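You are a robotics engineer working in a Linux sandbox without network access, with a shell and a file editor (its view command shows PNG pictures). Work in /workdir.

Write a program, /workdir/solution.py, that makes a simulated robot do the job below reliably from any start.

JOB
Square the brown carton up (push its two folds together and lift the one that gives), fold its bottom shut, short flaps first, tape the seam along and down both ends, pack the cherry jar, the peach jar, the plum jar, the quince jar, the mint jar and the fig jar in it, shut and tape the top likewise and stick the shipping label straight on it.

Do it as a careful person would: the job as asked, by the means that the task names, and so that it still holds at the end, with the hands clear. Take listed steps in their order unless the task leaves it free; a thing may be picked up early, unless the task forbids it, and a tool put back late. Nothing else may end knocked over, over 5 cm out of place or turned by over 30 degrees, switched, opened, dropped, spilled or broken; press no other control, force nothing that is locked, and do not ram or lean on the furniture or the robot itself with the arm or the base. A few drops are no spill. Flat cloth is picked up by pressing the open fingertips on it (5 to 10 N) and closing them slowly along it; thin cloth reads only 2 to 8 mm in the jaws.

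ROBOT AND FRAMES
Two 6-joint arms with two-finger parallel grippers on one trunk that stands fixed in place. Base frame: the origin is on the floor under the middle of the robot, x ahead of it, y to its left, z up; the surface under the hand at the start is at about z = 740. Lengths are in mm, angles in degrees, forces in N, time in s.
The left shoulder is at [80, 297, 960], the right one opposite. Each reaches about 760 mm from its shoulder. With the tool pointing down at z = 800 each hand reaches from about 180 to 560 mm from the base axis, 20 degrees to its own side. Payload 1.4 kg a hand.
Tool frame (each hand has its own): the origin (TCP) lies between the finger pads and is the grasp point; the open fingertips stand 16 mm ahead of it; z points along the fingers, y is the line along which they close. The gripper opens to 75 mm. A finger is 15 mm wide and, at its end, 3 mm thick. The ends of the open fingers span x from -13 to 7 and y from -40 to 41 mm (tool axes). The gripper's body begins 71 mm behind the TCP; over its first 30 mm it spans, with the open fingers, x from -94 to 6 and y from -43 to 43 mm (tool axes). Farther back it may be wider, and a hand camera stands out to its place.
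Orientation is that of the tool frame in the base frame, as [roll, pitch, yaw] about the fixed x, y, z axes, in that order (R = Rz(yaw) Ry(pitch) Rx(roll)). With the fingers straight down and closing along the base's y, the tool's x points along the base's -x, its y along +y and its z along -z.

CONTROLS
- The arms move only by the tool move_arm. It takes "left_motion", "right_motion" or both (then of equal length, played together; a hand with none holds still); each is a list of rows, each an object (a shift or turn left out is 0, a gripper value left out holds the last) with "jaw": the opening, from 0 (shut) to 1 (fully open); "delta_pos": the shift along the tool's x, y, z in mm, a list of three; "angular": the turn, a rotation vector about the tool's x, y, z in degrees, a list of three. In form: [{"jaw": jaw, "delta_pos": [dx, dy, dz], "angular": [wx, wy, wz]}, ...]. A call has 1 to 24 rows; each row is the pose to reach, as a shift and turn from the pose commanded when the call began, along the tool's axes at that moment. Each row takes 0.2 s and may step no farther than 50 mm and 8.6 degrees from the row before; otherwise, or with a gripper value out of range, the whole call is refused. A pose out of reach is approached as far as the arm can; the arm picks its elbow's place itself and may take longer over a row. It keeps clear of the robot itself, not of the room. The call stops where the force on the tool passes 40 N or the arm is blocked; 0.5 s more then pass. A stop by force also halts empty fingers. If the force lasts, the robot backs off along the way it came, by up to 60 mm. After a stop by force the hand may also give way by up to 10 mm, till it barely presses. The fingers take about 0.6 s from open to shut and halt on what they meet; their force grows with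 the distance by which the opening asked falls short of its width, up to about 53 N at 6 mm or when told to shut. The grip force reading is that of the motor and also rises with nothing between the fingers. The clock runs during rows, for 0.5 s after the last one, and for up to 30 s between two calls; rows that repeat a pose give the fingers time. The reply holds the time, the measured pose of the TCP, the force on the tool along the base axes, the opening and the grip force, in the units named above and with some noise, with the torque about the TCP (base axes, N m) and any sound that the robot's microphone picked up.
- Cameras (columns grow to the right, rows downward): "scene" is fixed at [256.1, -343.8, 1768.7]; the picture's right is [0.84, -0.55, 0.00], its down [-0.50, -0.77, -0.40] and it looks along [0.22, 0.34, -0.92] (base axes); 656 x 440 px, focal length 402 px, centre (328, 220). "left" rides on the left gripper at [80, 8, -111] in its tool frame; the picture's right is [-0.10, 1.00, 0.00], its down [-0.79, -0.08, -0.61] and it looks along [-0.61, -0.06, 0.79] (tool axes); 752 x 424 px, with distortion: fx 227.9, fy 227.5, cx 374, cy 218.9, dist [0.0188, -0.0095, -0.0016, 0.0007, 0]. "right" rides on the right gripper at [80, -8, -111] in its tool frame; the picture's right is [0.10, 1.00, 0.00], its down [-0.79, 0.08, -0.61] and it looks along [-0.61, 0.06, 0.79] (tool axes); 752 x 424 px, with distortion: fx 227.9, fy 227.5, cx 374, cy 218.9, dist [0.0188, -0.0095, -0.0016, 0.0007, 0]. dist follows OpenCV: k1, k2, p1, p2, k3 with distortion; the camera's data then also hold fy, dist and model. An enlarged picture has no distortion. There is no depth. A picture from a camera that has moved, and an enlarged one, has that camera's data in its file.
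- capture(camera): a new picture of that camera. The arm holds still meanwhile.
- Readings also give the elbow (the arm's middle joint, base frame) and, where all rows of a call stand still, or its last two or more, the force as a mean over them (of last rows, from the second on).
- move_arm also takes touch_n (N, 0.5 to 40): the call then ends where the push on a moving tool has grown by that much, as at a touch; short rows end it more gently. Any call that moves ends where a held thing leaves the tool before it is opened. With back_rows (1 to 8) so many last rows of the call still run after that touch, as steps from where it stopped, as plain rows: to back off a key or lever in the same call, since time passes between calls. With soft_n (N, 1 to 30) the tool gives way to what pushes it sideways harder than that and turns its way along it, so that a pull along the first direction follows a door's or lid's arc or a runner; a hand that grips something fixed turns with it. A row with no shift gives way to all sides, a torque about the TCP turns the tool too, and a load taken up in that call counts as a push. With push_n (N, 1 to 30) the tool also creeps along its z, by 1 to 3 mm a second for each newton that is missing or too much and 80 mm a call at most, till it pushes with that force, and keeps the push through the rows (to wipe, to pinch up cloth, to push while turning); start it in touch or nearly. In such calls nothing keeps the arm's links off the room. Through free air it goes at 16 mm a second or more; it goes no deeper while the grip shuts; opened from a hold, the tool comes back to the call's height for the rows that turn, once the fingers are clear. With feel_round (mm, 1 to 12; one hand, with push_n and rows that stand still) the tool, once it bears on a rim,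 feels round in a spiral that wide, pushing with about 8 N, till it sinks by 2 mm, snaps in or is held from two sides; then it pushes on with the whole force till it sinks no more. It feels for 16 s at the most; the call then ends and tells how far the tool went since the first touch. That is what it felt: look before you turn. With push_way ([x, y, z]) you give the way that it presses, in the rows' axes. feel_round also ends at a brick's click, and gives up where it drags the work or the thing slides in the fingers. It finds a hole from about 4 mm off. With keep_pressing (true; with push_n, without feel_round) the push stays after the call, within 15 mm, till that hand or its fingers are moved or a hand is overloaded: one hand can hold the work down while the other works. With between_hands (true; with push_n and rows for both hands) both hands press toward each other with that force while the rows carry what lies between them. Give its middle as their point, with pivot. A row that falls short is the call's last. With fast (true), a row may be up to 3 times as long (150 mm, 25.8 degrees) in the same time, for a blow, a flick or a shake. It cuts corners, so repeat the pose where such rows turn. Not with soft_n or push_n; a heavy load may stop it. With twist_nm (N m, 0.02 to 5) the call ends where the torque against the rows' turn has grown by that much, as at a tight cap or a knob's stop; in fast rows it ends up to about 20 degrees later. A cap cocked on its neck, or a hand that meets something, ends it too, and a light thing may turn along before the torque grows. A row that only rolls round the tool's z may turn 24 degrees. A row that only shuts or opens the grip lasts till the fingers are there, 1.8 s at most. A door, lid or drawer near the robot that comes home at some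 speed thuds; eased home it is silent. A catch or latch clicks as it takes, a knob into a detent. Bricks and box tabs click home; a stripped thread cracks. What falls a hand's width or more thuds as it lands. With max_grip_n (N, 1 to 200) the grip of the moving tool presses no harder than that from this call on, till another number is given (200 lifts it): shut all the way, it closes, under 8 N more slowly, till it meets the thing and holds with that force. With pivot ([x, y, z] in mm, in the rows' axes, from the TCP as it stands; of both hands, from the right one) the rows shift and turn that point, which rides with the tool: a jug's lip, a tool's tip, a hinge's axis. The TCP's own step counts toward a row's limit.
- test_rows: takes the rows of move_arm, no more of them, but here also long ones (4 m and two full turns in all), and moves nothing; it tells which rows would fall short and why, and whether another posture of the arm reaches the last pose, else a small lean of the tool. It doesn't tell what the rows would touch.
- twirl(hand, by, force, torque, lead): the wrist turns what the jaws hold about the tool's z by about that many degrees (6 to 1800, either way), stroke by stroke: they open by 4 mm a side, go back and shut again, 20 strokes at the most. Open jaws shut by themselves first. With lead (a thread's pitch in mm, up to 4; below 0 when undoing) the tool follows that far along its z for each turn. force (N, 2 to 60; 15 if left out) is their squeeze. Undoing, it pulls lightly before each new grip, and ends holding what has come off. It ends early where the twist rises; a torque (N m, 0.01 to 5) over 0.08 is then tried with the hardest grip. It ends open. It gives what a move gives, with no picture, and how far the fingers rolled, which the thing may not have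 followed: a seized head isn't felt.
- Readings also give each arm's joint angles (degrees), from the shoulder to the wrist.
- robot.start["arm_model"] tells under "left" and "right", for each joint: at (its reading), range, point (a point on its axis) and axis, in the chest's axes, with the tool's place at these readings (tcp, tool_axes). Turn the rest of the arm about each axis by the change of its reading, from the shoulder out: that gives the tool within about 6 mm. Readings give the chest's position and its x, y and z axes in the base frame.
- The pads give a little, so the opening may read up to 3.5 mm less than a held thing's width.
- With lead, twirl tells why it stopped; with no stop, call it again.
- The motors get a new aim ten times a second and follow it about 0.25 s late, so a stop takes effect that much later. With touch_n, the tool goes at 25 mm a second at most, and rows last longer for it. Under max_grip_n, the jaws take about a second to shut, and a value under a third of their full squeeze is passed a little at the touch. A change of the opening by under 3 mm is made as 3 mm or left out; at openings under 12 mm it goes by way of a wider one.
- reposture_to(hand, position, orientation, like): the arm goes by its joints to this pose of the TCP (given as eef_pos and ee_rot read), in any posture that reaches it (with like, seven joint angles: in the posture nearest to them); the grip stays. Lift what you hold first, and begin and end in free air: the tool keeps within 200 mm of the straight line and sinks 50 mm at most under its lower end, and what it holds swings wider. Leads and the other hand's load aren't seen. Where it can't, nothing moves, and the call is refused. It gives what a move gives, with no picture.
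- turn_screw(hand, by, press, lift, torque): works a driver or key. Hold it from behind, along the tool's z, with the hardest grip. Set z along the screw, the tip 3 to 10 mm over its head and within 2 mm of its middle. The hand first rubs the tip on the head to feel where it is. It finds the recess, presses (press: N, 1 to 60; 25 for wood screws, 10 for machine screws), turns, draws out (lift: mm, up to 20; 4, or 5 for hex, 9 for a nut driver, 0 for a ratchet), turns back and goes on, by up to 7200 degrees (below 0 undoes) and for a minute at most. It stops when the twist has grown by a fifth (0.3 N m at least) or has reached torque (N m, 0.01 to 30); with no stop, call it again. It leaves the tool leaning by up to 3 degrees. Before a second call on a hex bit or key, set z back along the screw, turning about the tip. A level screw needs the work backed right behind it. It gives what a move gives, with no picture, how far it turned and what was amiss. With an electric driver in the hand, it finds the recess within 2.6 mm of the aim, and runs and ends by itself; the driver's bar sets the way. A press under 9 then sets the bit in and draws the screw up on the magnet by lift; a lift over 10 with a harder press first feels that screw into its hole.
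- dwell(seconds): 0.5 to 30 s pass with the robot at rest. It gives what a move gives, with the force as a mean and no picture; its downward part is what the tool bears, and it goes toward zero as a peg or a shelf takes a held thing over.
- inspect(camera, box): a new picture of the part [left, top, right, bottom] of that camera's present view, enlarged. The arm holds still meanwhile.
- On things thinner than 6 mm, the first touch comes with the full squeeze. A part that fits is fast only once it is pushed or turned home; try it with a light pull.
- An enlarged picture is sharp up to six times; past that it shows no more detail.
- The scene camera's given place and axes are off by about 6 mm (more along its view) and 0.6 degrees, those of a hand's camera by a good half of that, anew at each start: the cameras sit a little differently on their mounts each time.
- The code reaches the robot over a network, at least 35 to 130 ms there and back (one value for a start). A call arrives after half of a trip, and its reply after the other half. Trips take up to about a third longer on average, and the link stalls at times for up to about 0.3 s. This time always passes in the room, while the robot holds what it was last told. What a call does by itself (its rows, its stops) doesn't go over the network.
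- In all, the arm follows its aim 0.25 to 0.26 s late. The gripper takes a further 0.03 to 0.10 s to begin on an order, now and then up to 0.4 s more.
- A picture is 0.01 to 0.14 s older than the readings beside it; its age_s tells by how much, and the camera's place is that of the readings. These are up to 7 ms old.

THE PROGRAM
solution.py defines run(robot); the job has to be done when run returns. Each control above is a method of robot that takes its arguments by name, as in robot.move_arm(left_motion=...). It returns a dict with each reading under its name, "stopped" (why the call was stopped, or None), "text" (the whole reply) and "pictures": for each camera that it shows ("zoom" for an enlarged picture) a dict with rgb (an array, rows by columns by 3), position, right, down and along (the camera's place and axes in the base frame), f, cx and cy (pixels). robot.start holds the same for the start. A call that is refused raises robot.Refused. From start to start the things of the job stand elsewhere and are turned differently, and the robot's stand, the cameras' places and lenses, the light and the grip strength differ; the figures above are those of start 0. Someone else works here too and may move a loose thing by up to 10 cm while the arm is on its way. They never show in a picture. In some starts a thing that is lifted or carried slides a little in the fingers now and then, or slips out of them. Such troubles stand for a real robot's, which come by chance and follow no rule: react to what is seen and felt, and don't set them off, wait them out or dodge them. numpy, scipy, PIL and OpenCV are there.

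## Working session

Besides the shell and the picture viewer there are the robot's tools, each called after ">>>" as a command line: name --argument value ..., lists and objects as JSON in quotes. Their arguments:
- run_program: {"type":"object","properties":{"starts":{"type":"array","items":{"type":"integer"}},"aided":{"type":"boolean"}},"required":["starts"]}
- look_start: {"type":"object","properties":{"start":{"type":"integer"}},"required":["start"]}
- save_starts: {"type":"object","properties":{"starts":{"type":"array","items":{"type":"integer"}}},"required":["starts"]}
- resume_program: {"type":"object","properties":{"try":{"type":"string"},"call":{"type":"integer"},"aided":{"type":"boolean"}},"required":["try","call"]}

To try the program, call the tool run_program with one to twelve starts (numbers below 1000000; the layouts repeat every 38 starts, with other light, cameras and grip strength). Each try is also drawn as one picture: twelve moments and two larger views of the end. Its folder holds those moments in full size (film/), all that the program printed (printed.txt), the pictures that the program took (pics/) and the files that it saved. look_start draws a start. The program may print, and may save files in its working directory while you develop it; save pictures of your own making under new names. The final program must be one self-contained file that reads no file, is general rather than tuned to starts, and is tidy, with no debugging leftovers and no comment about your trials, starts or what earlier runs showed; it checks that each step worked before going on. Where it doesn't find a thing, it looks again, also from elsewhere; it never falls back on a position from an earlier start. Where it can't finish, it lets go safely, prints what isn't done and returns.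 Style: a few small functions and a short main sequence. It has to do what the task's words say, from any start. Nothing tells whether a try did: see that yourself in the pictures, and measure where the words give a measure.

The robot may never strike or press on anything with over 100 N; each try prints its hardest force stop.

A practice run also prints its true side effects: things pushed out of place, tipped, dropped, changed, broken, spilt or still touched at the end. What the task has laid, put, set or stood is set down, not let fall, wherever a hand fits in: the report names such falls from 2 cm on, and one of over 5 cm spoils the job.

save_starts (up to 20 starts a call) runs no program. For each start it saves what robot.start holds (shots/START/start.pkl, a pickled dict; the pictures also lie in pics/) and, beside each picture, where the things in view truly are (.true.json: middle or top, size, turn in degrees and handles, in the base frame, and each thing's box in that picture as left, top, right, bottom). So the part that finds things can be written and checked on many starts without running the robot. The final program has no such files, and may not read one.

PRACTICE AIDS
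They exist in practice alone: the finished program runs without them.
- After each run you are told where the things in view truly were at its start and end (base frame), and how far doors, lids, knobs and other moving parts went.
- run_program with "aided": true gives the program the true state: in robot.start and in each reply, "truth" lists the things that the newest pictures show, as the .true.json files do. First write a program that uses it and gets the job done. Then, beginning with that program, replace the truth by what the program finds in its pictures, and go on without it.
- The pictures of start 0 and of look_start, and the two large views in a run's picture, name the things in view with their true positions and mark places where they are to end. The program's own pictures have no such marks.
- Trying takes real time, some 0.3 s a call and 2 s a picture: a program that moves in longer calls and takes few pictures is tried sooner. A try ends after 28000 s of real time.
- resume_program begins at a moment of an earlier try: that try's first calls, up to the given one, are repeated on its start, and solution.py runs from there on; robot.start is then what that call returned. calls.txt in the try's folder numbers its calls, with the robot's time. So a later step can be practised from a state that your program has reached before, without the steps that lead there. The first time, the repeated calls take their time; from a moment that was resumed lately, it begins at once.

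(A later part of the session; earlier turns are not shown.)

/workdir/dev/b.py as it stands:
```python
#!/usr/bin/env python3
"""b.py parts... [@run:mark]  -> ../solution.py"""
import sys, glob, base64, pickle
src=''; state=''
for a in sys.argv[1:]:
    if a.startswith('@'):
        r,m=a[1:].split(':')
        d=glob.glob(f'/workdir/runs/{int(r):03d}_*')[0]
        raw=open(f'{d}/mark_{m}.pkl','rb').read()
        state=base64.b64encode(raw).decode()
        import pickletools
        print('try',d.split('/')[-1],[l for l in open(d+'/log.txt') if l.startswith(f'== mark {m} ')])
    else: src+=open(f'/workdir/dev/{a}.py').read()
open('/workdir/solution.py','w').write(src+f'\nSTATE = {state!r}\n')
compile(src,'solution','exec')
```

View /workdir/pics/a.png

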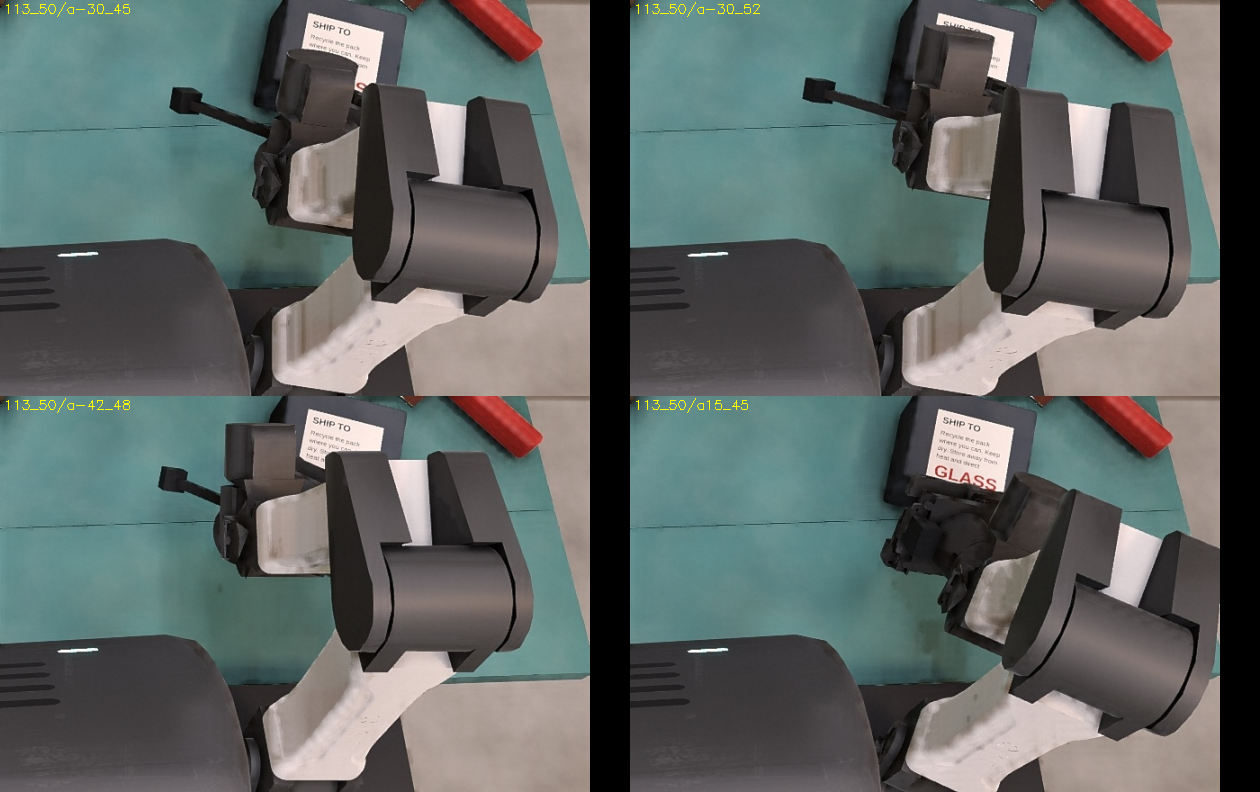

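```bash
cd /workdir/src; wc -l *.py; cat pack.py
```

```text
    12 a1.py
    19 a2.py
    14 a3.py
   176 arms.py
    14 b.py
   117 dev.py
    43 dry.py
    10 ed.py
   219 fetch.py
   145 fold.py
   197 geo.py
     9 m.py
    70 main.py
    46 o.py
     8 p.py
   131 pack.py
   147 plan.py
   169 room.py
   198 shift.py
   199 sight.py
   158 square.py
   115 survey.py
    91 tape.py
   159 things.py
     8 v.py
    38 w.py
    15 x1.py
    22 x2.py
    10 x3.py
     4 x4.py
    28 x5.py
    17 x6.py
    32 x7.py
    22 x8.py
    23 x9.py
    16 y1.py
    21 y2.py
    15 y3.py
  2737 total


# ---------------------------------------------------------------- packing

SLOTS = [(row, end) for row in (1, -1) for end in (1, -1, 0)]


def into_slot(row, end, up=0, back=0):
    """The tool with a jar in a slot. A jar at an end goes in leaning, so that the hand clears the short flap, and rocks upright."""
    return pose((end * (45 - back), 39 * row, up - 39.7 - 4 * (end == 0)), rot(Y, -15 * end)) @ pose((25 * end, 0, 55), frame(-Z, row * Y))


def way_in(row, end):
    over = [pose((35 * end, 39 * row, height), rot(Y, -lean) @ frame(-Z, row * Y)) for height, lean in ((192, 14), (115, 4 + 6 * end))]
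    return over + [into_slot(row, end, 25, 12), into_slot(row, end, 8)]


PACK_NEEDS = [(LEFT, T) for slot in SLOTS for T in way_in(*slot)]


def pack_jar(cell, row, end):
    """Fills a slot with the handiest jar; if none can be taken from above, one is stood somewhere better instead."""
    F, room = bring(cell, PACK_NEEDS, enough=2 if cell.room.packed else 7), cell.room
    eases = {jar: jar_grip(cell, LEFT, jar, (0,))[1] for jar in room.jars if not jar.lying}
    if max(eases.values(), default=-9) < -3:
        return move_jar(cell, room.jars)
    jar = max(eases, key=lambda jar: min(eases[jar], 9) - jar.state[1] / 200)
    take(cell, LEFT, jar, lambda: jar_grip(cell, LEFT, jar, (0,))[0])
    way = [F @ T for T in way_in(row, end)]
    cell.travel(LEFT, way[0])
    confirm(cell)
    cell.go(LEFT, *way[1:], step=15)
    cell.go(LEFT, F @ into_slot(row, end, -1), step=4)
    if abs(cell.arm[LEFT].width - jar.width) > 6 or cell.arm[LEFT].behind()[2] < -18:
        raise Trouble('the jar has not gone down into its slot')
    cell.release(LEFT, (*at(F, (70 * end, 39 * row, 0))[:2], 0), 73 if end else 57)
    room.jars.remove(jar)
    room.packed.append(jar)
    cell.go(LEFT, F @ into_slot(row, end, 30), step=10)
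    cell.go(LEFT, F @ into_slot(row, end, 45, 15), way[1], way[0])
    see_carton(cell)


def pack_jars(cell):
    while cell.room.jars:
        pack_jar(cell, *SLOTS[len(cell.room.packed)])


# ---------------------------------------------------------------- labelling

SKEWS = (-60, -45, -30, -15, -1, 1, 15, 30, 45)
LABEL_PLACES = [placed(0, y, yaw, TOP) for y in (-38, 38) for yaw in (0, 180)]


def nip(x, z, skew, pitch=30):
    """The fingertips here, to hold the label's end by its faces. They point along x, turned by skew and down by pitch, with their broad backs trailing."""
    return held((x, 0, z), rot(Y, pitch) @ rot(Z, skew) @ frame(X, -np.sign(skew) * Y))


def peeling(skew, pitch):
    """The way under the label's free end, up to where that is pinched, and on till the label is off its feeder."""
    s, c = sincos(pitch)
    stops = (20 * s - 78, 20 * c + 58), (20 * s - 47.5, 20 * c + 56), (-19 - 20.8 * c, 75 + 20.8 * s), (-34, 115), (-32, 155), (-45, 200)
    return np.array([nip(x, z, skew, pitch) for x, z in stops])


def laying(skew):
    """The way that lays the drooping label down from its far end on, and then leaves it."""
    return np.array([nip(x, z, skew) for x, z in ((0, 90), (-6, 68), (-22, 45), (-31, 28), (-39, 6), (-41, 12), (-53, 18), (-76, 26), (-78, 70))])


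def dab(place, x, height=0):
    return touching(place[:3, 3] + (x, 0, height), rot(X, 20) @ rot(Y, -25) @ DOWN)


def label_needs(place, skew):
    return [*place @ laying(skew)[::2], dab(place, 38), dab(place, -38)]


def plan_label(cell):
    """How to take the label and where to lay it: skew, pitch and place. What spares moving the carton comes first."""
    label, carton, plans = cell.room.label, cell.room.carton, []
    for skew in SKEWS:
        steep, taking = cell.easiest(RIGHT, [label.pose() @ peeling(skew, pitch) for pitch in (30, 45)], [label], 40, vec(0, 2), 8)
        k, giving = cell.easiest(RIGHT, level(carton) @ np.array([label_needs(place, skew) for place in LABEL_PLACES]), [carton], 0, np.arange(4) / 2, 8)
        plans.append((merit(min(taking, max(giving, giving / 50 - 3)), 8) - steep - abs(abs(skew) - 30) / 30, skew, 30 + 15 * steep, LABEL_PLACES[k]))
    return max(plans, key=lambda plan: plan[0])[1:]


def peel_label(cell, skew, pitch):
    label = cell.room.label
    if not refind([cell.look(RIGHT, at(label.pose(), (0, 0, 75)), 260)], label):
        raise Trouble('the label is not on its feeder')
    way = label.pose() @ peeling(skew, pitch)
    cell.travel(RIGHT, way[0], jaw=40)
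    cell.go(RIGHT, way[1], step=8)
    cell.go(RIGHT, way[2], step=4)
    cell.grip(RIGHT, 0)
    cell.go(RIGHT, way[3], step=5)
    cell.go(RIGHT, *way[4:], step=10)


def lay_label(cell, F, skew, place):
    way = F @ place @ laying(skew)
    cell.go(RIGHT, *sweep(RIGHT, cell.goal(RIGHT), raised(way[0], 30)), way[0])
    cell.go(RIGHT, *way[1:5], step=4)
    cell.go(RIGHT, way[5], jaw=12, hold=2)
    cell.go(RIGHT, *way[6:8], step=4)
    cell.go(RIGHT, way[8], step=15)
    cell.travel(RIGHT, F @ dab(place, 38, 40), jaw=0)
    for x in (38, 0, -38):
        cell.press({RIGHT: [F @ dab(place, x, 20), F @ dab(place, x)]}, {RIGHT: -10 * Z})
        cell.lift(20, RIGHT)


def label_skew(cell, views):
    """By how much the label is askew on the carton's top, or None if the views do not show it there."""
    yaw = cell.room.carton.state[2]
    label = StuckLabel(cell.room.carton.state[:3])
    return abs(wrapped(label.state[2] - yaw, 90)) if refind(views, label) else None


def stick_label(cell):
    cell.room.kept = cell.room.gun_home.solids()
    skew, pitch, place = plan_label(cell)
    F = bring(cell, [(RIGHT, T) for T in label_needs(place, skew)], enough=2)
    peel_label(cell, skew, pitch)
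    lay_label(cell, F, skew, place)
    askew = label_skew(cell, see_carton(cell))
    if askew is None or askew > 12:
        raise Trouble('the label does not lie straight on the carton')
```

```bash
cd /workdir/src; cat arms.py main.py; cat b.py; cat w.py
```

```text
# ---------------------------------------------------------------- moving the arms

class Arm:
    """One arm: what it was last told, what it bears, and how its true pose differs from its readings."""

    def __init__(self, side, reply):
        self.side, self.fault, self.jaw, self.fingers = side, FAULT_MEAN, 75.0, pose((0, 1.8 * SIGN[side], -1))
        self.missed, self.barred = None, []
        self.unload()
        self.read(reply)
        self.told = self.reading
        self.relax()

    def unload(self):
        self.thing, self.grip, self.load = None, None, np.zeros((0, 3))
        self.spot, self.weight, self.centre = vec(0, 0, 12), 0.0, np.zeros(3)

    def read(self, reply):
        s = self.side
        self.reading = pose(reply[s + '_eef_pos'], Rotation.from_euler('xyz', reply[s + '_ee_rot'], degrees=True).as_matrix())
        self.angles, self.width, self.felt = np.delete(reply[s + '_joint angles'], 2), reply[s + '_grip_width'], norm(reply[s + '_force'])

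    def relax(self):
        self.goal, self.q, self.drift, self.push = self.true(), self.angles, np.zeros(6), np.zeros(3)

    def learn(self, fault):
        self.goal = nudged(self.goal, faults(self.side, self.angles)[:, :18] @ (fault - self.fault)[:18])
        self.fault = fault

    def lag(self):
        return joints(self.side, self.told) - self.angles

    def slack(self):
        return -BACKLASH * np.clip(self.lag() / FRICTION, -1, 1)

    def true(self):
        F = faults(self.side, self.angles)
        return nudged(self.reading, F[:, :18] @ self.fault[:18] + F[:, :6] @ self.slack()) @ self.fingers

    def behind(self):
        """How far the working spot of the tool falls short of its goal."""
        return at(self.goal, self.spot) - at(self.true(), self.spot)

    def give(self, q, spot):
        """Degrees that each joint gives way for a newton at this spot of the tool."""
        P, A, T = chain(self.side, q)
        return np.cross(A, at(T, spot) - P) / 1000 / STIFFNESS[:, None]

    def sag(self, q):
        return self.weight * self.give(q, self.centre)[:, 2]

    def force(self):
        """The force with which the working spot pushes, from how far the joints give way."""
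        doubt = FRICTION + 0.25
        return np.linalg.lstsq(self.give(self.angles, self.spot) / doubt[:, None], (self.lag() - self.sag(self.angles)) / doubt, rcond=None)[0]

    def order(self, T, push):
        """The pose to command so that the tool, coming along its path and pushing, truly gets to T."""
        q = self.q
        for _ in range(2):
            q = joints(self.side, nudged(T @ inv(self.fingers), -faults(self.side, q)[:, :18] @ self.fault[:18]))
        self.drift, self.q = np.clip(self.drift + (q - self.q) / 0.3, -1, 1), q
        q = q + 0.9 * self.drift * (FRICTION + BACKLASH) + self.give(q, self.spot) @ push + self.sag(q)
        return chain(self.side, np.clip(q, np.maximum(LIMITS[:, 0] + 0.5, (-180, -180, 18.2, -180, 0, -180)), LIMITS[:, 1] - 0.5))[2]


class Rig:
    """Both arms, driven by true poses."""

    def __init__(self, robot):
        self.robot, self.heard = robot, ''
        self.arm = {s: Arm(s, robot.start) for s in SIDES}

    def call(self, name, **args):
        reply = getattr(self.robot, name)(**args)
        self.heard += reply['text'].partition('heard:')[2].partition('\n')[0]
        if 'left_eef_pos' in reply:
            for arm in self.arm.values():
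                arm.read(reply)
        return reply

    def goal(self, side):
        return self.arm[side].goal

    def settle(self, side):
        """Makes the commanded pose known again: it is where the hand is."""
        T = self.arm[side].told = self.arm[side].reading
        with suppress(self.robot.Refused):
            self.call('reposture_to', hand=side, position=T[:3, 3].tolist(), orientation=Rotation.from_matrix(T[:3, :3]).as_euler('xyz', degrees=True).tolist())

    def rows(self, paths, pushes, step):
        """Cuts the hands' paths into rows; each holds the hands' goals and the poses to command for them."""
        legs = max(map(len, paths.values()))
        paths = {s: [self.goal(s)] + path + path[-1:] * (legs - len(path)) for s, path in paths.items()}

        def pieces(starts, ends, shift, swing):
            gaps = np.array([gap(starts[s], ends[s]) for s in paths])
            count = int(max(norm(gaps[:, :3], axis=1).max() / shift, norm(gaps[:, 3:], axis=1).max() / swing) - 1e-6) + 1
            return [(k / count, {s: between(starts[s], ends[s], k / count) for s in paths}) for k in range(1, count + 1)]

        last, rows = {s: self.arm[s].told for s in paths}, []
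        ramps = {s: np.array([self.arm[s].push @ path[0][:3, :3], pushes[s] @ path[-1][:3, :3]]) for s, path in paths.items()}
        for leg in range(legs):
            for share, goals in pieces({s: p[leg] for s, p in paths.items()}, {s: p[leg + 1] for s, p in paths.items()}, step, np.clip(step / 5, 4, 7.5)):
                share = (leg + share) / legs
                orders = {s: self.arm[s].order(goals[s], goals[s][:3, :3] @ ((1 - share, share) @ ramps[s])) for s in paths}
                rows += [(goals, part) for _, part in pieces(last, orders, 49, 8.4)]
                last = orders
        return rows

    def move(self, paths, step=30.0, jaw=None, push=None, hold=0, **options):
        """Plays the hands' paths together, step mm a row, ending with these jaw openings and pushes."""
        paths = {s: [path] if isinstance(path, np.ndarray) else list(path) for s, path in paths.items()}
        pushes = {s: np.asarray((push or {}).get(s, self.arm[s].push), float) for s in paths}
        for s, width in (jaw or {}).items():
            self.arm[s].jaw = float(np.clip(width, 0, 75))
        rows = self.rows(paths, pushes, step)
        rows += rows[-1:] * hold
        for first in range(0, len(rows), 24):
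            part = rows[first:first + 24]
            motion = {s + '_motion': [{'jaw': self.arm[s].jaw / 75, 'delta_pos': D[:3, 3].tolist(), 'angular': rotvec(D[:3, :3]).tolist()}
                                      for D in (inv(self.arm[s].told) @ orders[s] for _, orders in part)] for s in paths}
            reply = self.call('move_arm', **motion, **options)
            for s in paths:
                self.arm[s].goal, self.arm[s].told, self.arm[s].push = part[-1][0][s], part[-1][1][s], pushes[s]
            self.check(reply, list(paths))

    def check(self, reply, moved):
        """A stop by force or by a slip is a trouble, and so is a pose that a hand has stayed well short of."""
        blocked = 'blocked' in (reply['stopped'] or '')
        short = [s for s in moved if blocked or f'{s} hand out of reach' in reply['text']]
        misses = [float(mm) + 1.5 * float(deg) for mm, deg in re.findall(r'short by ([\d.]+) mm and ([\d.]+)', reply['text'])]
        misses += [norm(self.arm[s].behind()) for s in short if blocked]
        trouble = not blocked and reply['stopped'] or max(misses, default=0) > 15 and 'a pose was not reached'
        for s in SIDES if trouble else moved if short else ():
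            self.settle(s)
        if trouble:
            for arm in self.arm.values():
                arm.barred += [arm.goal] * (arm.side in short)
                arm.relax()
            raise Trouble(trouble)

    def go(self, side, *path, jaw=None, push=None, **options):
        self.move({side: path or [self.goal(side)]}, jaw=None if jaw is None else {side: jaw}, push=None if push is None else {side: push}, **options)

    def press(self, paths, pushes, step=6):
        """Brings the tools into touch, and only then builds up their pushes."""
        self.move(paths, step)
        self.move({s: [self.goal(s)] * 3 for s in pushes}, push=pushes)

    def touch_down(self, side, T, heights, most=np.inf):
        """Lowers the tool through these heights over T until something bears it. Returns how far above T that is."""
        arm = self.arm[side]
        for height in heights:
            self.go(side, raised(T, height), step=3)
            if arm.behind()[2] < -3.5 or arm.force()[2] < -9 or arm.felt > most:
                break
        return height - arm.behind()[2]

    def lift(self, height, *sides):
        """Takes the tools' pushes off, and only then lifts them."""
        self.move({s: [self.goal(s)] * 2 for s in sides}, push=dict.fromkeys(sides, 0 * Z))
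        self.move({s: raised(self.goal(s), height) for s in sides}, step=15)

    def grip(self, side, width, **options):
        self.go(side, jaw=width, hold=3, **options)
        return self.arm[side].width


def sweep(side, A, B, count=None):
    """A way from A to B on which the joints turn evenly."""
    a, b = joints(side, A), joints(side, B)
    count = count or int(max(np.abs(b - a).max() / 6, norm(gap(A, B)[:3]) / 35, norm(gap(A, B)[3:]) / 6.5)) + 1
    return [chain(side, a + (b - a) * k / count)[2] for k in range(1, count)] + [B]


# ---------------------------------------------------------------- the job

STEPS = [survey, clear_jars, park_gun, square_up, fold_bottom_shorts, fold_bottom_longs, tape_seam, turn_over,
         pack_jars, fold_top_shorts, fold_top_longs, tape_seam, stick_label, return_gun]


def back_off(cell, side):
    """Lets a hand's push go, and takes the hand out of the work; it draws back farther from card that it pinches."""
    arm = cell.arm[side]
    for _ in range(3):
        pinching = 1 < arm.width < 8
        ways = [raised(arm.true() @ pose((0, 0, -back)), up) for back, up in (((55, 0), (45, 25), (35, 60)) if pinching else ((10, 60), (40, 30), (50, 0), (0, 0)))]
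        with suppress(Trouble):
            cell.go(side, arm.true(), push=0 * Z, jaw=None if arm.thing or arm.width < 1 else arm.width + 20, hold=2)
            cell.go(side, max(ways, key=lambda T: min(margin(side, T), 2)), step=15)
        if not pinching or cell.grip(side, 0) < 1:
            return


def let_go(cell):
    """Gets both hands clear and empty, and finds what they have missed or lost."""
    for side, arm in cell.arm.items():
        if arm.thing and abs(arm.width - arm.thing.width) > 8:
            arm.missed, T = arm.thing, arm.true() @ inv(arm.grip)
            cell.release(side, (*T[:2, 3], bearing(T[:3, 0])), 40)
        back_off(cell, side)
    for side in (RIGHT, LEFT):
        with suppress(Trouble):
            if not cell.arm[side].thing and not cell.arm[side].missed:
                cell.rest(side)
    for side, arm in cell.arm.items():
        if arm.missed:
            (seek_jar if isinstance(arm.missed, Jar) else seek_gun)(cell, side, arm.missed)
        elif isinstance(arm.thing, Jar):
            follow_jars(cell, side)
            store_jar(cell, side)
        elif arm.thing:
            put(cell, side, arm.thing.state)
        arm.missed = None
        arm.unload()


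def attempt(cell, step, tries=10):
    """Does a step; after a trouble it clears up and tries again. Returns whether the step was done."""
    for arm in cell.arm.values():
        arm.barred.clear()
    for k in range(tries):
        try:
            if k:
                let_go(cell)
            if k and cell.room.gun_home:
                see_carton(cell)
            step(cell)
            return True
        except (Trouble, cell.robot.Refused) as trouble:
            print(f'{step.__name__}: {trouble}')
    return False


def run(robot):
    cell = Cell(robot)
    for k, step in enumerate(STEPS):
        if not attempt(cell, step):
            attempt(cell, let_go, 3)
            if cell.room.gun_park is not None:
                attempt(cell, return_gun, 2)
            print('not done:', ', '.join(left.__name__ for left in STEPS[k:]))
            return
#!/usr/bin/env python3
"""b.py final | b.py LAST [RUN_startN:step] [extra.py ...]"""
import sys,base64,zlib,re
P='geo arms sight things room plan survey fetch shift square fold tape pack main'.split()
src=''.join(open(f'/workdir/src/{p}.py').read() for p in P)
if sys.argv[1]!='final':
    st={}; extra=''
    for a in sys.argv[2:]:
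        if ':' in a:
            run,k=a.split(':'); st[a]=(int(k),base64.b64encode(zlib.compress(open(f'/workdir/runs/{run}/mark{k}.pkl','rb').read())).decode())
            print(run,re.findall(rf'== {k} \w+ call \d+',open(f'/workdir/runs/{run}/log.txt').read()))
        else: extra+=open('/workdir/src/'+a).read()
    src+=open('/workdir/src/dev.py').read()+f'\nLAST={int(sys.argv[1])}\nSTATE={st!r}\n'+extra
open('/workdir/solution.py','w').write(src); compile(src,'solution.py','exec'); print(src.count('\n'),'lines')

TRIES=5
_dt = draw_tape
def draw_tape(cell, F):
    D.r = []; _dt(cell, F); log('   tape', *D.r)
_roll = roll
def roll(cell, F, *stops, push=(0, 0), step=6):
    r = _roll(cell, F, *stops, push=push, step=step)
    a=cell.arm[RIGHT]; G=inv(F)@a.true()@inv(a.grip)
    if any(push) and (len(stops) != 2): D.r.append(f"{at(G,ROLLER).round()}P{(F[:3,:3].T@a.force())@unit((push[0],0,push[1])):.0f}r{cell.heard.count('rip')}")
    return r
_lift = Rig.lift
def _l(self, h, *s):
    _lift(self, h, *s)
    if traceback.extract_stack()[-2].name == 'tape_seam':
        snap(f'q{D.n}', vec(*self.room.carton.state[:2],830), 200); z = [v['centre'][2] for k, v in truth().items() if 'wall' in k]
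        if np.ptp(z) > 3 or min(abs(max(z) - 861), abs(max(z) - 787.5)) > 3: log('   BOX HANGS', z)
Rig.lift = _l
_fold = fold
def fold(cell, F, finger, flaps, last, first=-90):
    rec = []; mv = Rig.move
    def m(self, *a, **k):
        mv(self, *a, **k); rec.append([(round(self.arm[s].behind() @ unit(p + 1e-9)), round(norm(p)), round(self.arm[s].force() @ unit(p + 1e-9))) for s, p in k['push'].items()])
    Rig.move = m
    try: _fold(cell, F, finger, flaps, last, first)
    finally:
        Rig.move = mv; r = np.array(rec)
        if len(r): log('   fold', finger.__name__[3:], last, 'n', len(r), *[f'lag{r[:, j, 0].max()}/{r[-1, j, 0]} f{r[-1, j, 1]},{r[-1, j, 2]}' for j in range(r.shape[1])]); open('folds.txt', 'a').write(f'{finger.__name__} {last} {r.transpose(1, 2, 0).tolist()}\n')
_td = Rig.touch_down
def _t(self, side, T, *heights):
    r = _td(self, side, T, *heights); by = traceback.extract_stack()[-2].name
    if by != 'put': log('   touch', by, round(r, 1), 'off', self.arm[side].behind()[2].round(1), 'P', self.arm[side].force()[2].round())
    return r
Rig.touch_down = _t
_ls = label_skew
def label_skew(cell, views):
    r = _ls(cell, views); t = truth().get('shipping label'); F = level(cell.room.carton)
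    log('   label skew', r and round(r, 1), D.sup[-1], t and (at(inv(F), t['centre']).round(), {k: v for k, v in t.items() if k not in ('centre', 'name', 'box')}), cell.room.carton.state[2].round()); return 0
```

```bash
cd /workdir/src; cat plan.py; grep -n "" /workdir/runs/112_start50/log.txt | tail -40 | cut -c1-260; cat /workdir/runs/112_start50/stops.txt | cut -c1-900
```

```text
# ---------------------------------------------------------------- keeping clear

def hand_points(width):
    """Points on the skin of a hand with its jaws this wide open, in tool axes: 24 on the fingers, then the rest."""
    finger = np.vstack([np.linspace(FINGER[k], FINGER[k + 4], 3) for k in (1, 3, 5, 7)]) + (0, width / 2, 0)
    return np.vstack([finger, finger * (1, -1, 1), grid((-94, -60, -27, 7), (-44, 0, 44), (-68, -90)), grid((-75, -13), (-32, 32), (-125, -160, -195)), CAMERA])


def limb(side, T, width, load=np.zeros((0, 3))):
    """Hand, load, forearm and the motor that stands out from the wrist as balls: their centres and radii."""
    hand, q = at(T, np.vstack([hand_points(width), load])), joints(side, T)
    (s, c), (up, back) = sincos(-SIGN[side] * q[..., :1]), sincos(q[..., 1:4].sum(-1, keepdims=True))
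    motor = at(T, [WRIST]) + 62 * np.stack([-back * c, -back * s, up], -1)
    return np.concatenate([hand, forearm(side, q), motor], -2), np.r_[np.zeros(hand.shape[-2]), 70, [42] * 5, 32]


def apart(one, other):
    """The gap between two limbs."""
    return (norm(one[0][..., None, :] - other[0][..., None, :, :], axis=-1) - one[1][:, None] - other[1]).min((-1, -2))


def merit(ease, enough):
    """Ease counts for nothing past enough, and much where it is scant."""
    return np.minimum(ease, enough) + 8 * np.minimum(ease - 4, 0)


def frames(spots, z=TABLE):
    """The poses of these rows of x, y and yaw."""
    return moves_about(np.zeros(3), spots * (1, 1, 0) + z * Z, spots * Z)


def mirrored(side, target, azimuth, dip, spin, distance):
    """A gaze that is given for the left hand, for either hand."""
    k = SIGN[side]
    return gaze(vec(*target) * (1, k, 1), k * azimuth, dip, k * spin, distance)


REST = {side: mirrored(side, (440, 20, 790), -55, 40, 15, 520) for side in SIDES}
OTHER = {LEFT: RIGHT, RIGHT: LEFT}


class Cell(Rig):
    """The robot in its room."""

    def __init__(self, robot):
        super().__init__(robot)
        self.room = Room()

    def view(self, side):
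        return View(self.arm[side], self.arm[OTHER[side]], self.call('capture', camera=side)['pictures'][side])

    def load(self, side, thing, grip):
        """Notes that the hand holds the thing, with the tool at grip in the thing's frame. What is held far from its weight may droop."""
        arm = self.arm[side]
        arm.thing, arm.grip, arm.load = thing, grip, at(inv(grip), thing.outline())
        arm.weight, arm.centre = thing.weight, at(inv(grip), thing.centre)
        if arm.centre[0] < -60:
            arm.load = np.vstack([arm.load, arm.load @ rot(Y, 22).T])
        self.room.lifted.append(thing)

    def release(self, side, place, opening):
        """Lets go of what the hand holds, which now stands at this x, y and yaw."""
        arm = self.arm[side]
        arm.thing.state = vec(*place)
        self.room.lifted.remove(arm.thing)
        arm.unload()
        self.grip(side, opening)

    def ease(self, side, poses, but=(), width=0):
        """About how many degrees or double millimetres the arm has to spare at each pose, before its limits, the table, a thing or a pose that it failed to reach."""
        (centres, radii), marks = limb(side, poses, width), [0 * Z, WRIST, LENS]
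        barred = [norm(at(poses, marks) - at(T, marks), axis=-1).max(-1) / 3 - 12 for T in self.arm[side].barred]
        return np.min([margin(side, poses), self.room.clearance(centres, but, radii) / 2, (centres[..., 24:, 2].min(-1) - TABLE + 6) / 2, *barred], 0)

    def easiest(self, side, options, but=(), width=0, costs=0, enough=15):
        """The index and ease of the best of these options, each of which is some poses that are all needed."""
        eases = self.ease(side, np.array(options), but, width).min(1)
        best = (merit(eases, enough) - costs).argmax()
        return best, eases[best]

    def freedom(self, side, poses, width):
        """How far the arm and its load keep from the table, the things and the other arm at each pose."""
        other = self.arm[OTHER[side]]
        centres, radii = own = limb(side, poses, width, self.arm[side].load)
        gaps = self.room.clearance(centres, (), radii), centres[..., 2].min(-1) - TABLE, apart(own, limb(other.side, other.goal, other.jaw, other.load)) - 25
        return np.min(gaps, 0)

    def travel(self, side, T, jaw=None):
        """Takes the hand to T through free air."""
        A, width = self.goal(side), max(self.arm[side].jaw, jaw or 0)
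        if norm(gap(A, T)) < 0.1 and jaw in (None, self.arm[side].jaw):
            return
        if margin(side, T) < -6:
            raise Trouble(f'the {side} hand cannot reach its work')
        exits, entries = [[[]] + [[B] for B in (raised(E, 40), raised(E, 90), raised(E, 160), E @ pose((0, 0, -70)), pose((0, 110 * SIGN[side], 30)) @ E,
                                                sweep(side, E, REST[side], 2)[0]) if margin(side, B) > 3] for E in (A, T)]

        def rated(stops):
            path = np.array([P for a, b in zip([A] + stops, stops + [T]) for P in sweep(side, a, b)])
            room = np.minimum(self.freedom(side, path, width), 6 * margin(side, path) + 10)
            return (np.maximum(28 - room, 0) ** 2).sum() / 20 + len(path), room, path

        ways = [rated([])]
        if ways[0][1].min() < 28:
            ways += [rated(first + middle + last) for first in exits for last in entries for middle in ([], [REST[side]])]
        _, room, path = min(ways, key=lambda way: way[0])
        if room.min() < min(0, room[0], room[-1]) - 3:
            raise Trouble(f'the {side} hand has no free way')
        self.go(side, *path, jaw=jaw, push=(0, 0, 0), step=45)
        if norm(self.arm[side].force()) > 14:
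            self.settle(side)
            self.go(side, T)

    def rest(self, *sides):
        for side in sides or SIDES:
            self.travel(side, REST[side], jaw=None if self.arm[side].thing else 0)

    def look(self, side, target, distance=330, skew=0, slope=70):
        """A view of the target, as near to this skew from the arm's own direction and to this slope as the arm can."""
        azimuth = bearing(target - SHOULDER[side]) + skew
        ways = grid((-30, 0, 30), (70, 60, 50, 40), (-40, 0, 40), (0, 80))
        options = [[gaze(target, azimuth + aside, dip, spin, distance + more)] for aside, dip, spin, more in ways]
        self.travel(side, options[self.easiest(side, options, costs=np.abs(ways - (0, slope, 0, 0)) @ (0.02, 0.2, 0.02, 0.05))[0]][0])
        return self.view(side)

    def look_round(self, side, spot, distance):
        """Views of a spot on the table from three sides."""
        return [self.look(side, vec(*spot[:2], TABLE + 30), distance, skew, 50) for skew in (-50, 0, 50)]

    def best_place(self, spots, z, needs, body, but, feet, costs=0, width=0, enough=18):
        """Of these places for a thing, the one at which the hands' needs (side, pose in the thing's frame) and its body fit best, and how well."""
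        places, pairs, needs = frames(spots, z), [T for side, T in needs if side == BOTH], [need for need in needs if need[0] != BOTH]
        scores = np.min([margin(side, places @ T) for side, T in needs] + [self.room.vacant(at(places, feet)).min(1) / 2], 0)
        costs = costs + 0 * scores
        rank = merit(scores, enough) - costs
        best = (-np.inf, None, None)
        for part in np.array_split(np.argsort(-rank), len(rank) // 200 + 1):
            if rank[part[0]] <= best[0]:
                break
            F = places[part]
            eases = np.min([scores[part], self.room.clearance(at(F, body), but) / 2, *[self.ease(side, F @ T, but, width) for side, T in needs],
                            *[(apart(limb(LEFT, F @ A, 0), limb(RIGHT, F @ B, 0)) - 35) / 2 for A, B in pairs]], 0)
            merits = merit(eases, enough) - costs[part]
            best = max(best, (merits.max(), spots[part[merits.argmax()]], eases[merits.argmax()]), key=lambda entry: entry[0])
        return best[1:]
83: gun in hand [4.7 -3.4 1 -1.9] 1.0 rest pitch 1.8 [-123 -28 29]
84: at [478 -4 -34] ease 8
85: gun in hand [-0.5 -1.6 -2 9.2] 0.92 rest pitch -3.3 [-127 -20 15]
86: [682] heard: snap, rip
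87: [696] heard: rip, snap, rip
88: [698] heard: snap
89: tape [124 1 33]P7r1 [-90 -3 60]P5r4 [-129 8 -2]P8r2
90: put tape gun r [553 -544 33] -> [545 -540 30] w 21.8
91: gun in hand [2.6 -2.1 -2.5 3.4] 0.88 rest pitch -4.8 [-120 -29 14]
92: likelier (0, 2) 52 -159
93: [717] s11 est [475 -5 -34 93 90 90 90 90] sup [0.88, 0.97, 0.9] true [483 -3 787] az -33 up 1.00 btf:90 bw:93 ftf:90 lbf:90 ltf:90 lw:87 rtf:90
94:== 12 stick_label call 717 t 1531
95: at [475 -5 -34] ease 17
96: [721] STOP stopped in row 4 (right hand): the force on the tool passed its limit at 40 N (the re []
97:TROUBLE 3 stopped in row 4 (right hand): the force on the to check:340 < peel_label:2069 < stick_label:2100
98: [723] | l [278 232 1066] off [-0 -0 -0] P[-0 0 0] w0.0 | r [336 -427 813] off [-0 -0 -0] P[-2 1 2] w40.0
99: [724] tr3 est [475 -5 -34 93 90 90 90 90] sup [0.97, 0.9, 1.0] true [483 -2 787] az -32 up 1.00 btf:90 bw:93 ftf:90 ltf:90 lw:87
100: at [473 -5 -35] ease 17
101: [738] STOP stopped in row 2 (right hand): the force on the tool passed its limit at 58 N (the re []
102:TROUBLE 4 stopped in row 2 (right hand): the force on the to check:340 < peel_label:2071 < stick_label:2100
103: [740] | l [281 230 1070] off [-0 -0 -0] P[-0 0 0] w0.0 | r [353 -431 843] off [-0 -0 -0] P[-1 0 0] w0.1
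104: [741] tr4 est [473 -5 -35 94 90 90 90 90] sup [1.0, 0.89, 1.0] true [483 -2 787] az -32 up 1.00 btf:90 bw:93 ftf:90 ltf:90 lw:87
105: at [474 -6 -35] ease 17
106:TROUBLE 5 the label is not on its feeder peel_label:2066 < stick_label:2100
107: [751] | l [279 232 1068] off [-0 4 -0] P[1 -1 -0] w0.0 | r [382 -443 943] off [2 -4 -0] P[0 -0 1] w0.1
108: [752] tr5 est [474 -6 -35 93 90 90 90 90] sup [1.0, 0.88, 0.0] true [483 -2 787] az -32 up 1.00 btf:90 bw:93 ftf:90 ltf:90 lw:87
109: truth {'cherry': [570.0, -6.0, 778.0], 'peach': [526.0, -77.0, 778.0], 'plum': [468.0, -40.0, 774.0], 'quince': [506.0, 24.0, 774.0], 'mint': [410.0, -1.0, 778.0], 'fig': [451.0, 66.0, 778.0], 'label': [388.0, -437.0, 891.0], 'feeder': [413.0, -445.0, 777
110: at [471 -8 -35] ease 16
111:TROUBLE 6 the label is not on its feeder peel_label:2066 < stick_label:2100
112: [762] | l [279 229 1067] off [0 0 -1] P[1 0 0] w0.0 | r [383 -441 944] off [3 -2 -0] P[0 -1 -0] w0.1
113: [763] tr6 est [471 -8 -35 94 90 90 90 90] sup [0.0, 0.89, 0.0] true [483 -2 787] az -32 up 1.00 btf:90 bw:93 ftf:90 ltf:90 lw:87
114: truth {'cherry': [570.0, -6.0, 778.0], 'peach': [526.0, -77.0, 778.0], 'plum': [468.0, -40.0, 774.0], 'quince': [506.0, 24.0, 774.0], 'mint': [410.0, -1.0, 778.0], 'fig': [451.0, 66.0, 778.0], 'label': [388.0, -436.0, 892.0], 'feeder': [413.0, -445.0, 777
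115: at [472 -7 -35] ease 16
116:TROUBLE 7 the label is not on its feeder peel_label:2066 < stick_label:2100
117: [773] | l [280 231 1068] off [0 2 -0] P[0 1 1] w0.0 | r [382 -442 942] off [2 -3 -2] P[0 -1 4] w0.1
118: [774] tr7 est [472 -7 -35 94 90 90 90 90] sup [0.0, 0.85, 0.0] true [483 -2 787] az -32 up 1.00 btf:90 bw:93 ftf:90 ltf:90 lw:87
119: truth {'cherry': [570.0, -6.0, 778.0], 'peach': [526.0, -77.0, 778.0], 'plum': [468.0, -40.0, 774.0], 'quince': [506.0, 24.0, 774.0], 'mint': [410.0, -1.0, 778.0], 'fig': [451.0, 66.0, 778.0], 'label': [388.0, -436.0, 890.0], 'feeder': [413.0, -445.0, 777
120:FAILED AssertionError() 
121: [774] | l [280 231 1068] off [0 2 -0] P[0 1 1] w0.0 | r [382 -442 942] off [2 -3 -2] P[0 -1 4] w0.1
122: [775] fail est [472 -7 -35 94 90 90 90 90] sup [0.0, 0.85, 0.0] true [483 -2 787] az -32 up 1.00 btf:90 bw:93 ftf:90 ltf:90 lw:87
[721] time_s: 1542.8
left_eef_pos: [274.5, 236.2, 1073.1]
left_ee_rot: [167.9, 33.4, 110.6]
left_force: [0.9, 0.4, 0.1]
left_ft_torque: [0.0, 0.01, -0.01]
left_grip_width: 0.0
left_grip_force: 37.6
left_joint angles: [9.3, -27.1, 0.0, 106.8, 71.5, 68.8, -50.9]
left_elbow: [-39.1, 316.1, 1195.0]
right_eef_pos: [333.7, -428.9, 824.9]
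right_ee_rot: [-131.4, 10.8, -97.1]
right_force: [3.9, -0.9, -3.7]
right_ft_torque: [-0.02, -0.04, 0.0]
right_grip_width: 40.0
right_grip_force: 0.0
right_joint angles: [-30.8, 0.6, 0.0, 169.0, -33.9, 65.4, -98.7]
right_elbow: [79.1, -311.9, 1224.0]
right joints allow a turn about the tool's z of: [230.0, -10.0]
chest position: [0.1, -0.1, 960.1]
chest axes: [[1.0, 0.0, 0.0], [0.0, 1.0, 0.0], [0.0, 0.0, 1.0]]
stops so far: 1, the hardest at 40 N
stopped in row 4 (right hand): the force on the tool passed its limit at 40 N (the readings are from after the stop); the commanded pose is now the measured one
{'left': (array([-0.1, -0.1, -0.2,  0.7,  0.4, -0.7]), array([  9.3, -27.1, 106.8,  71.5,  68.8, -50.9])), 'right': (array([-1.9, -6.5,  4.2,  2.4, -2.6, -3.6]), array([-30.8,   0.6, 169. , -33.9,  65.4, -98.7]))}
[738] time_s: 1569.0
left_eef_pos: [278.3, 234.2, 1077.6]
left_ee_rot: [167.3, 34.6, 111.4]
left_force: [-0.3, 0.1, -0.1]
left_mean force: [1.3, 1.26, 1.66]
left_ft_torque: [0.02, 0.03, -0.02]
left_grip_width: 0.0
left_grip_force: 37.4
left_joint angles: [9.4, -27.2, 0.0, 106.3, 70.5, 68.7, -49.4]
left_elbow: [-39.0, 315.9, 1195.1]
right_eef_pos: [349.7, -434.4, 854.9]
right_ee_rot: [-129.6, 9.2, -96.7]
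right_force: [7.1, -0.5, -2.1]
right_mean force: [-4.78, 0.93, 1.46]
right_ft_torque: [-0.04, 0.03, -0.19]
right_grip_width: 0.1
right_grip_force: 52.4
right_joint angles: [-29.4, -6.8, 0.0, 164.9, -24.9, 66.9, -98.3]
right_elbow: [50.1, -294.9, 1222.1]
right joints allow a turn about the tool's z of: [230.0, -10.0]
chest position: [0.2, -0.1, 960.1]
chest axes: [[1.0, 0.0001, 0.0], [-0.0001, 1.0, 0.0], [0.0, 0.0, 1.0]]
stops so far: 2, the hardest at 58 N
stopped in row 2 (right hand): the force on the tool passed its limit at 58 N (the readings are from after the stop); the commanded pose is now the measured one
{'left': (array([ 0.2, -0. ,  0.3, -0.7,  0.5,  0.5]), array([  9.4, -27.2, 106.3,  70.5,  68.7, -49.4])), 'right': (array([-0.5,  0.4,  0.3,  2.5, -0.3,  0.6]), array([-29.4,  -6.8, 164.9, -24.9,  66.9, -98.3]))}
```

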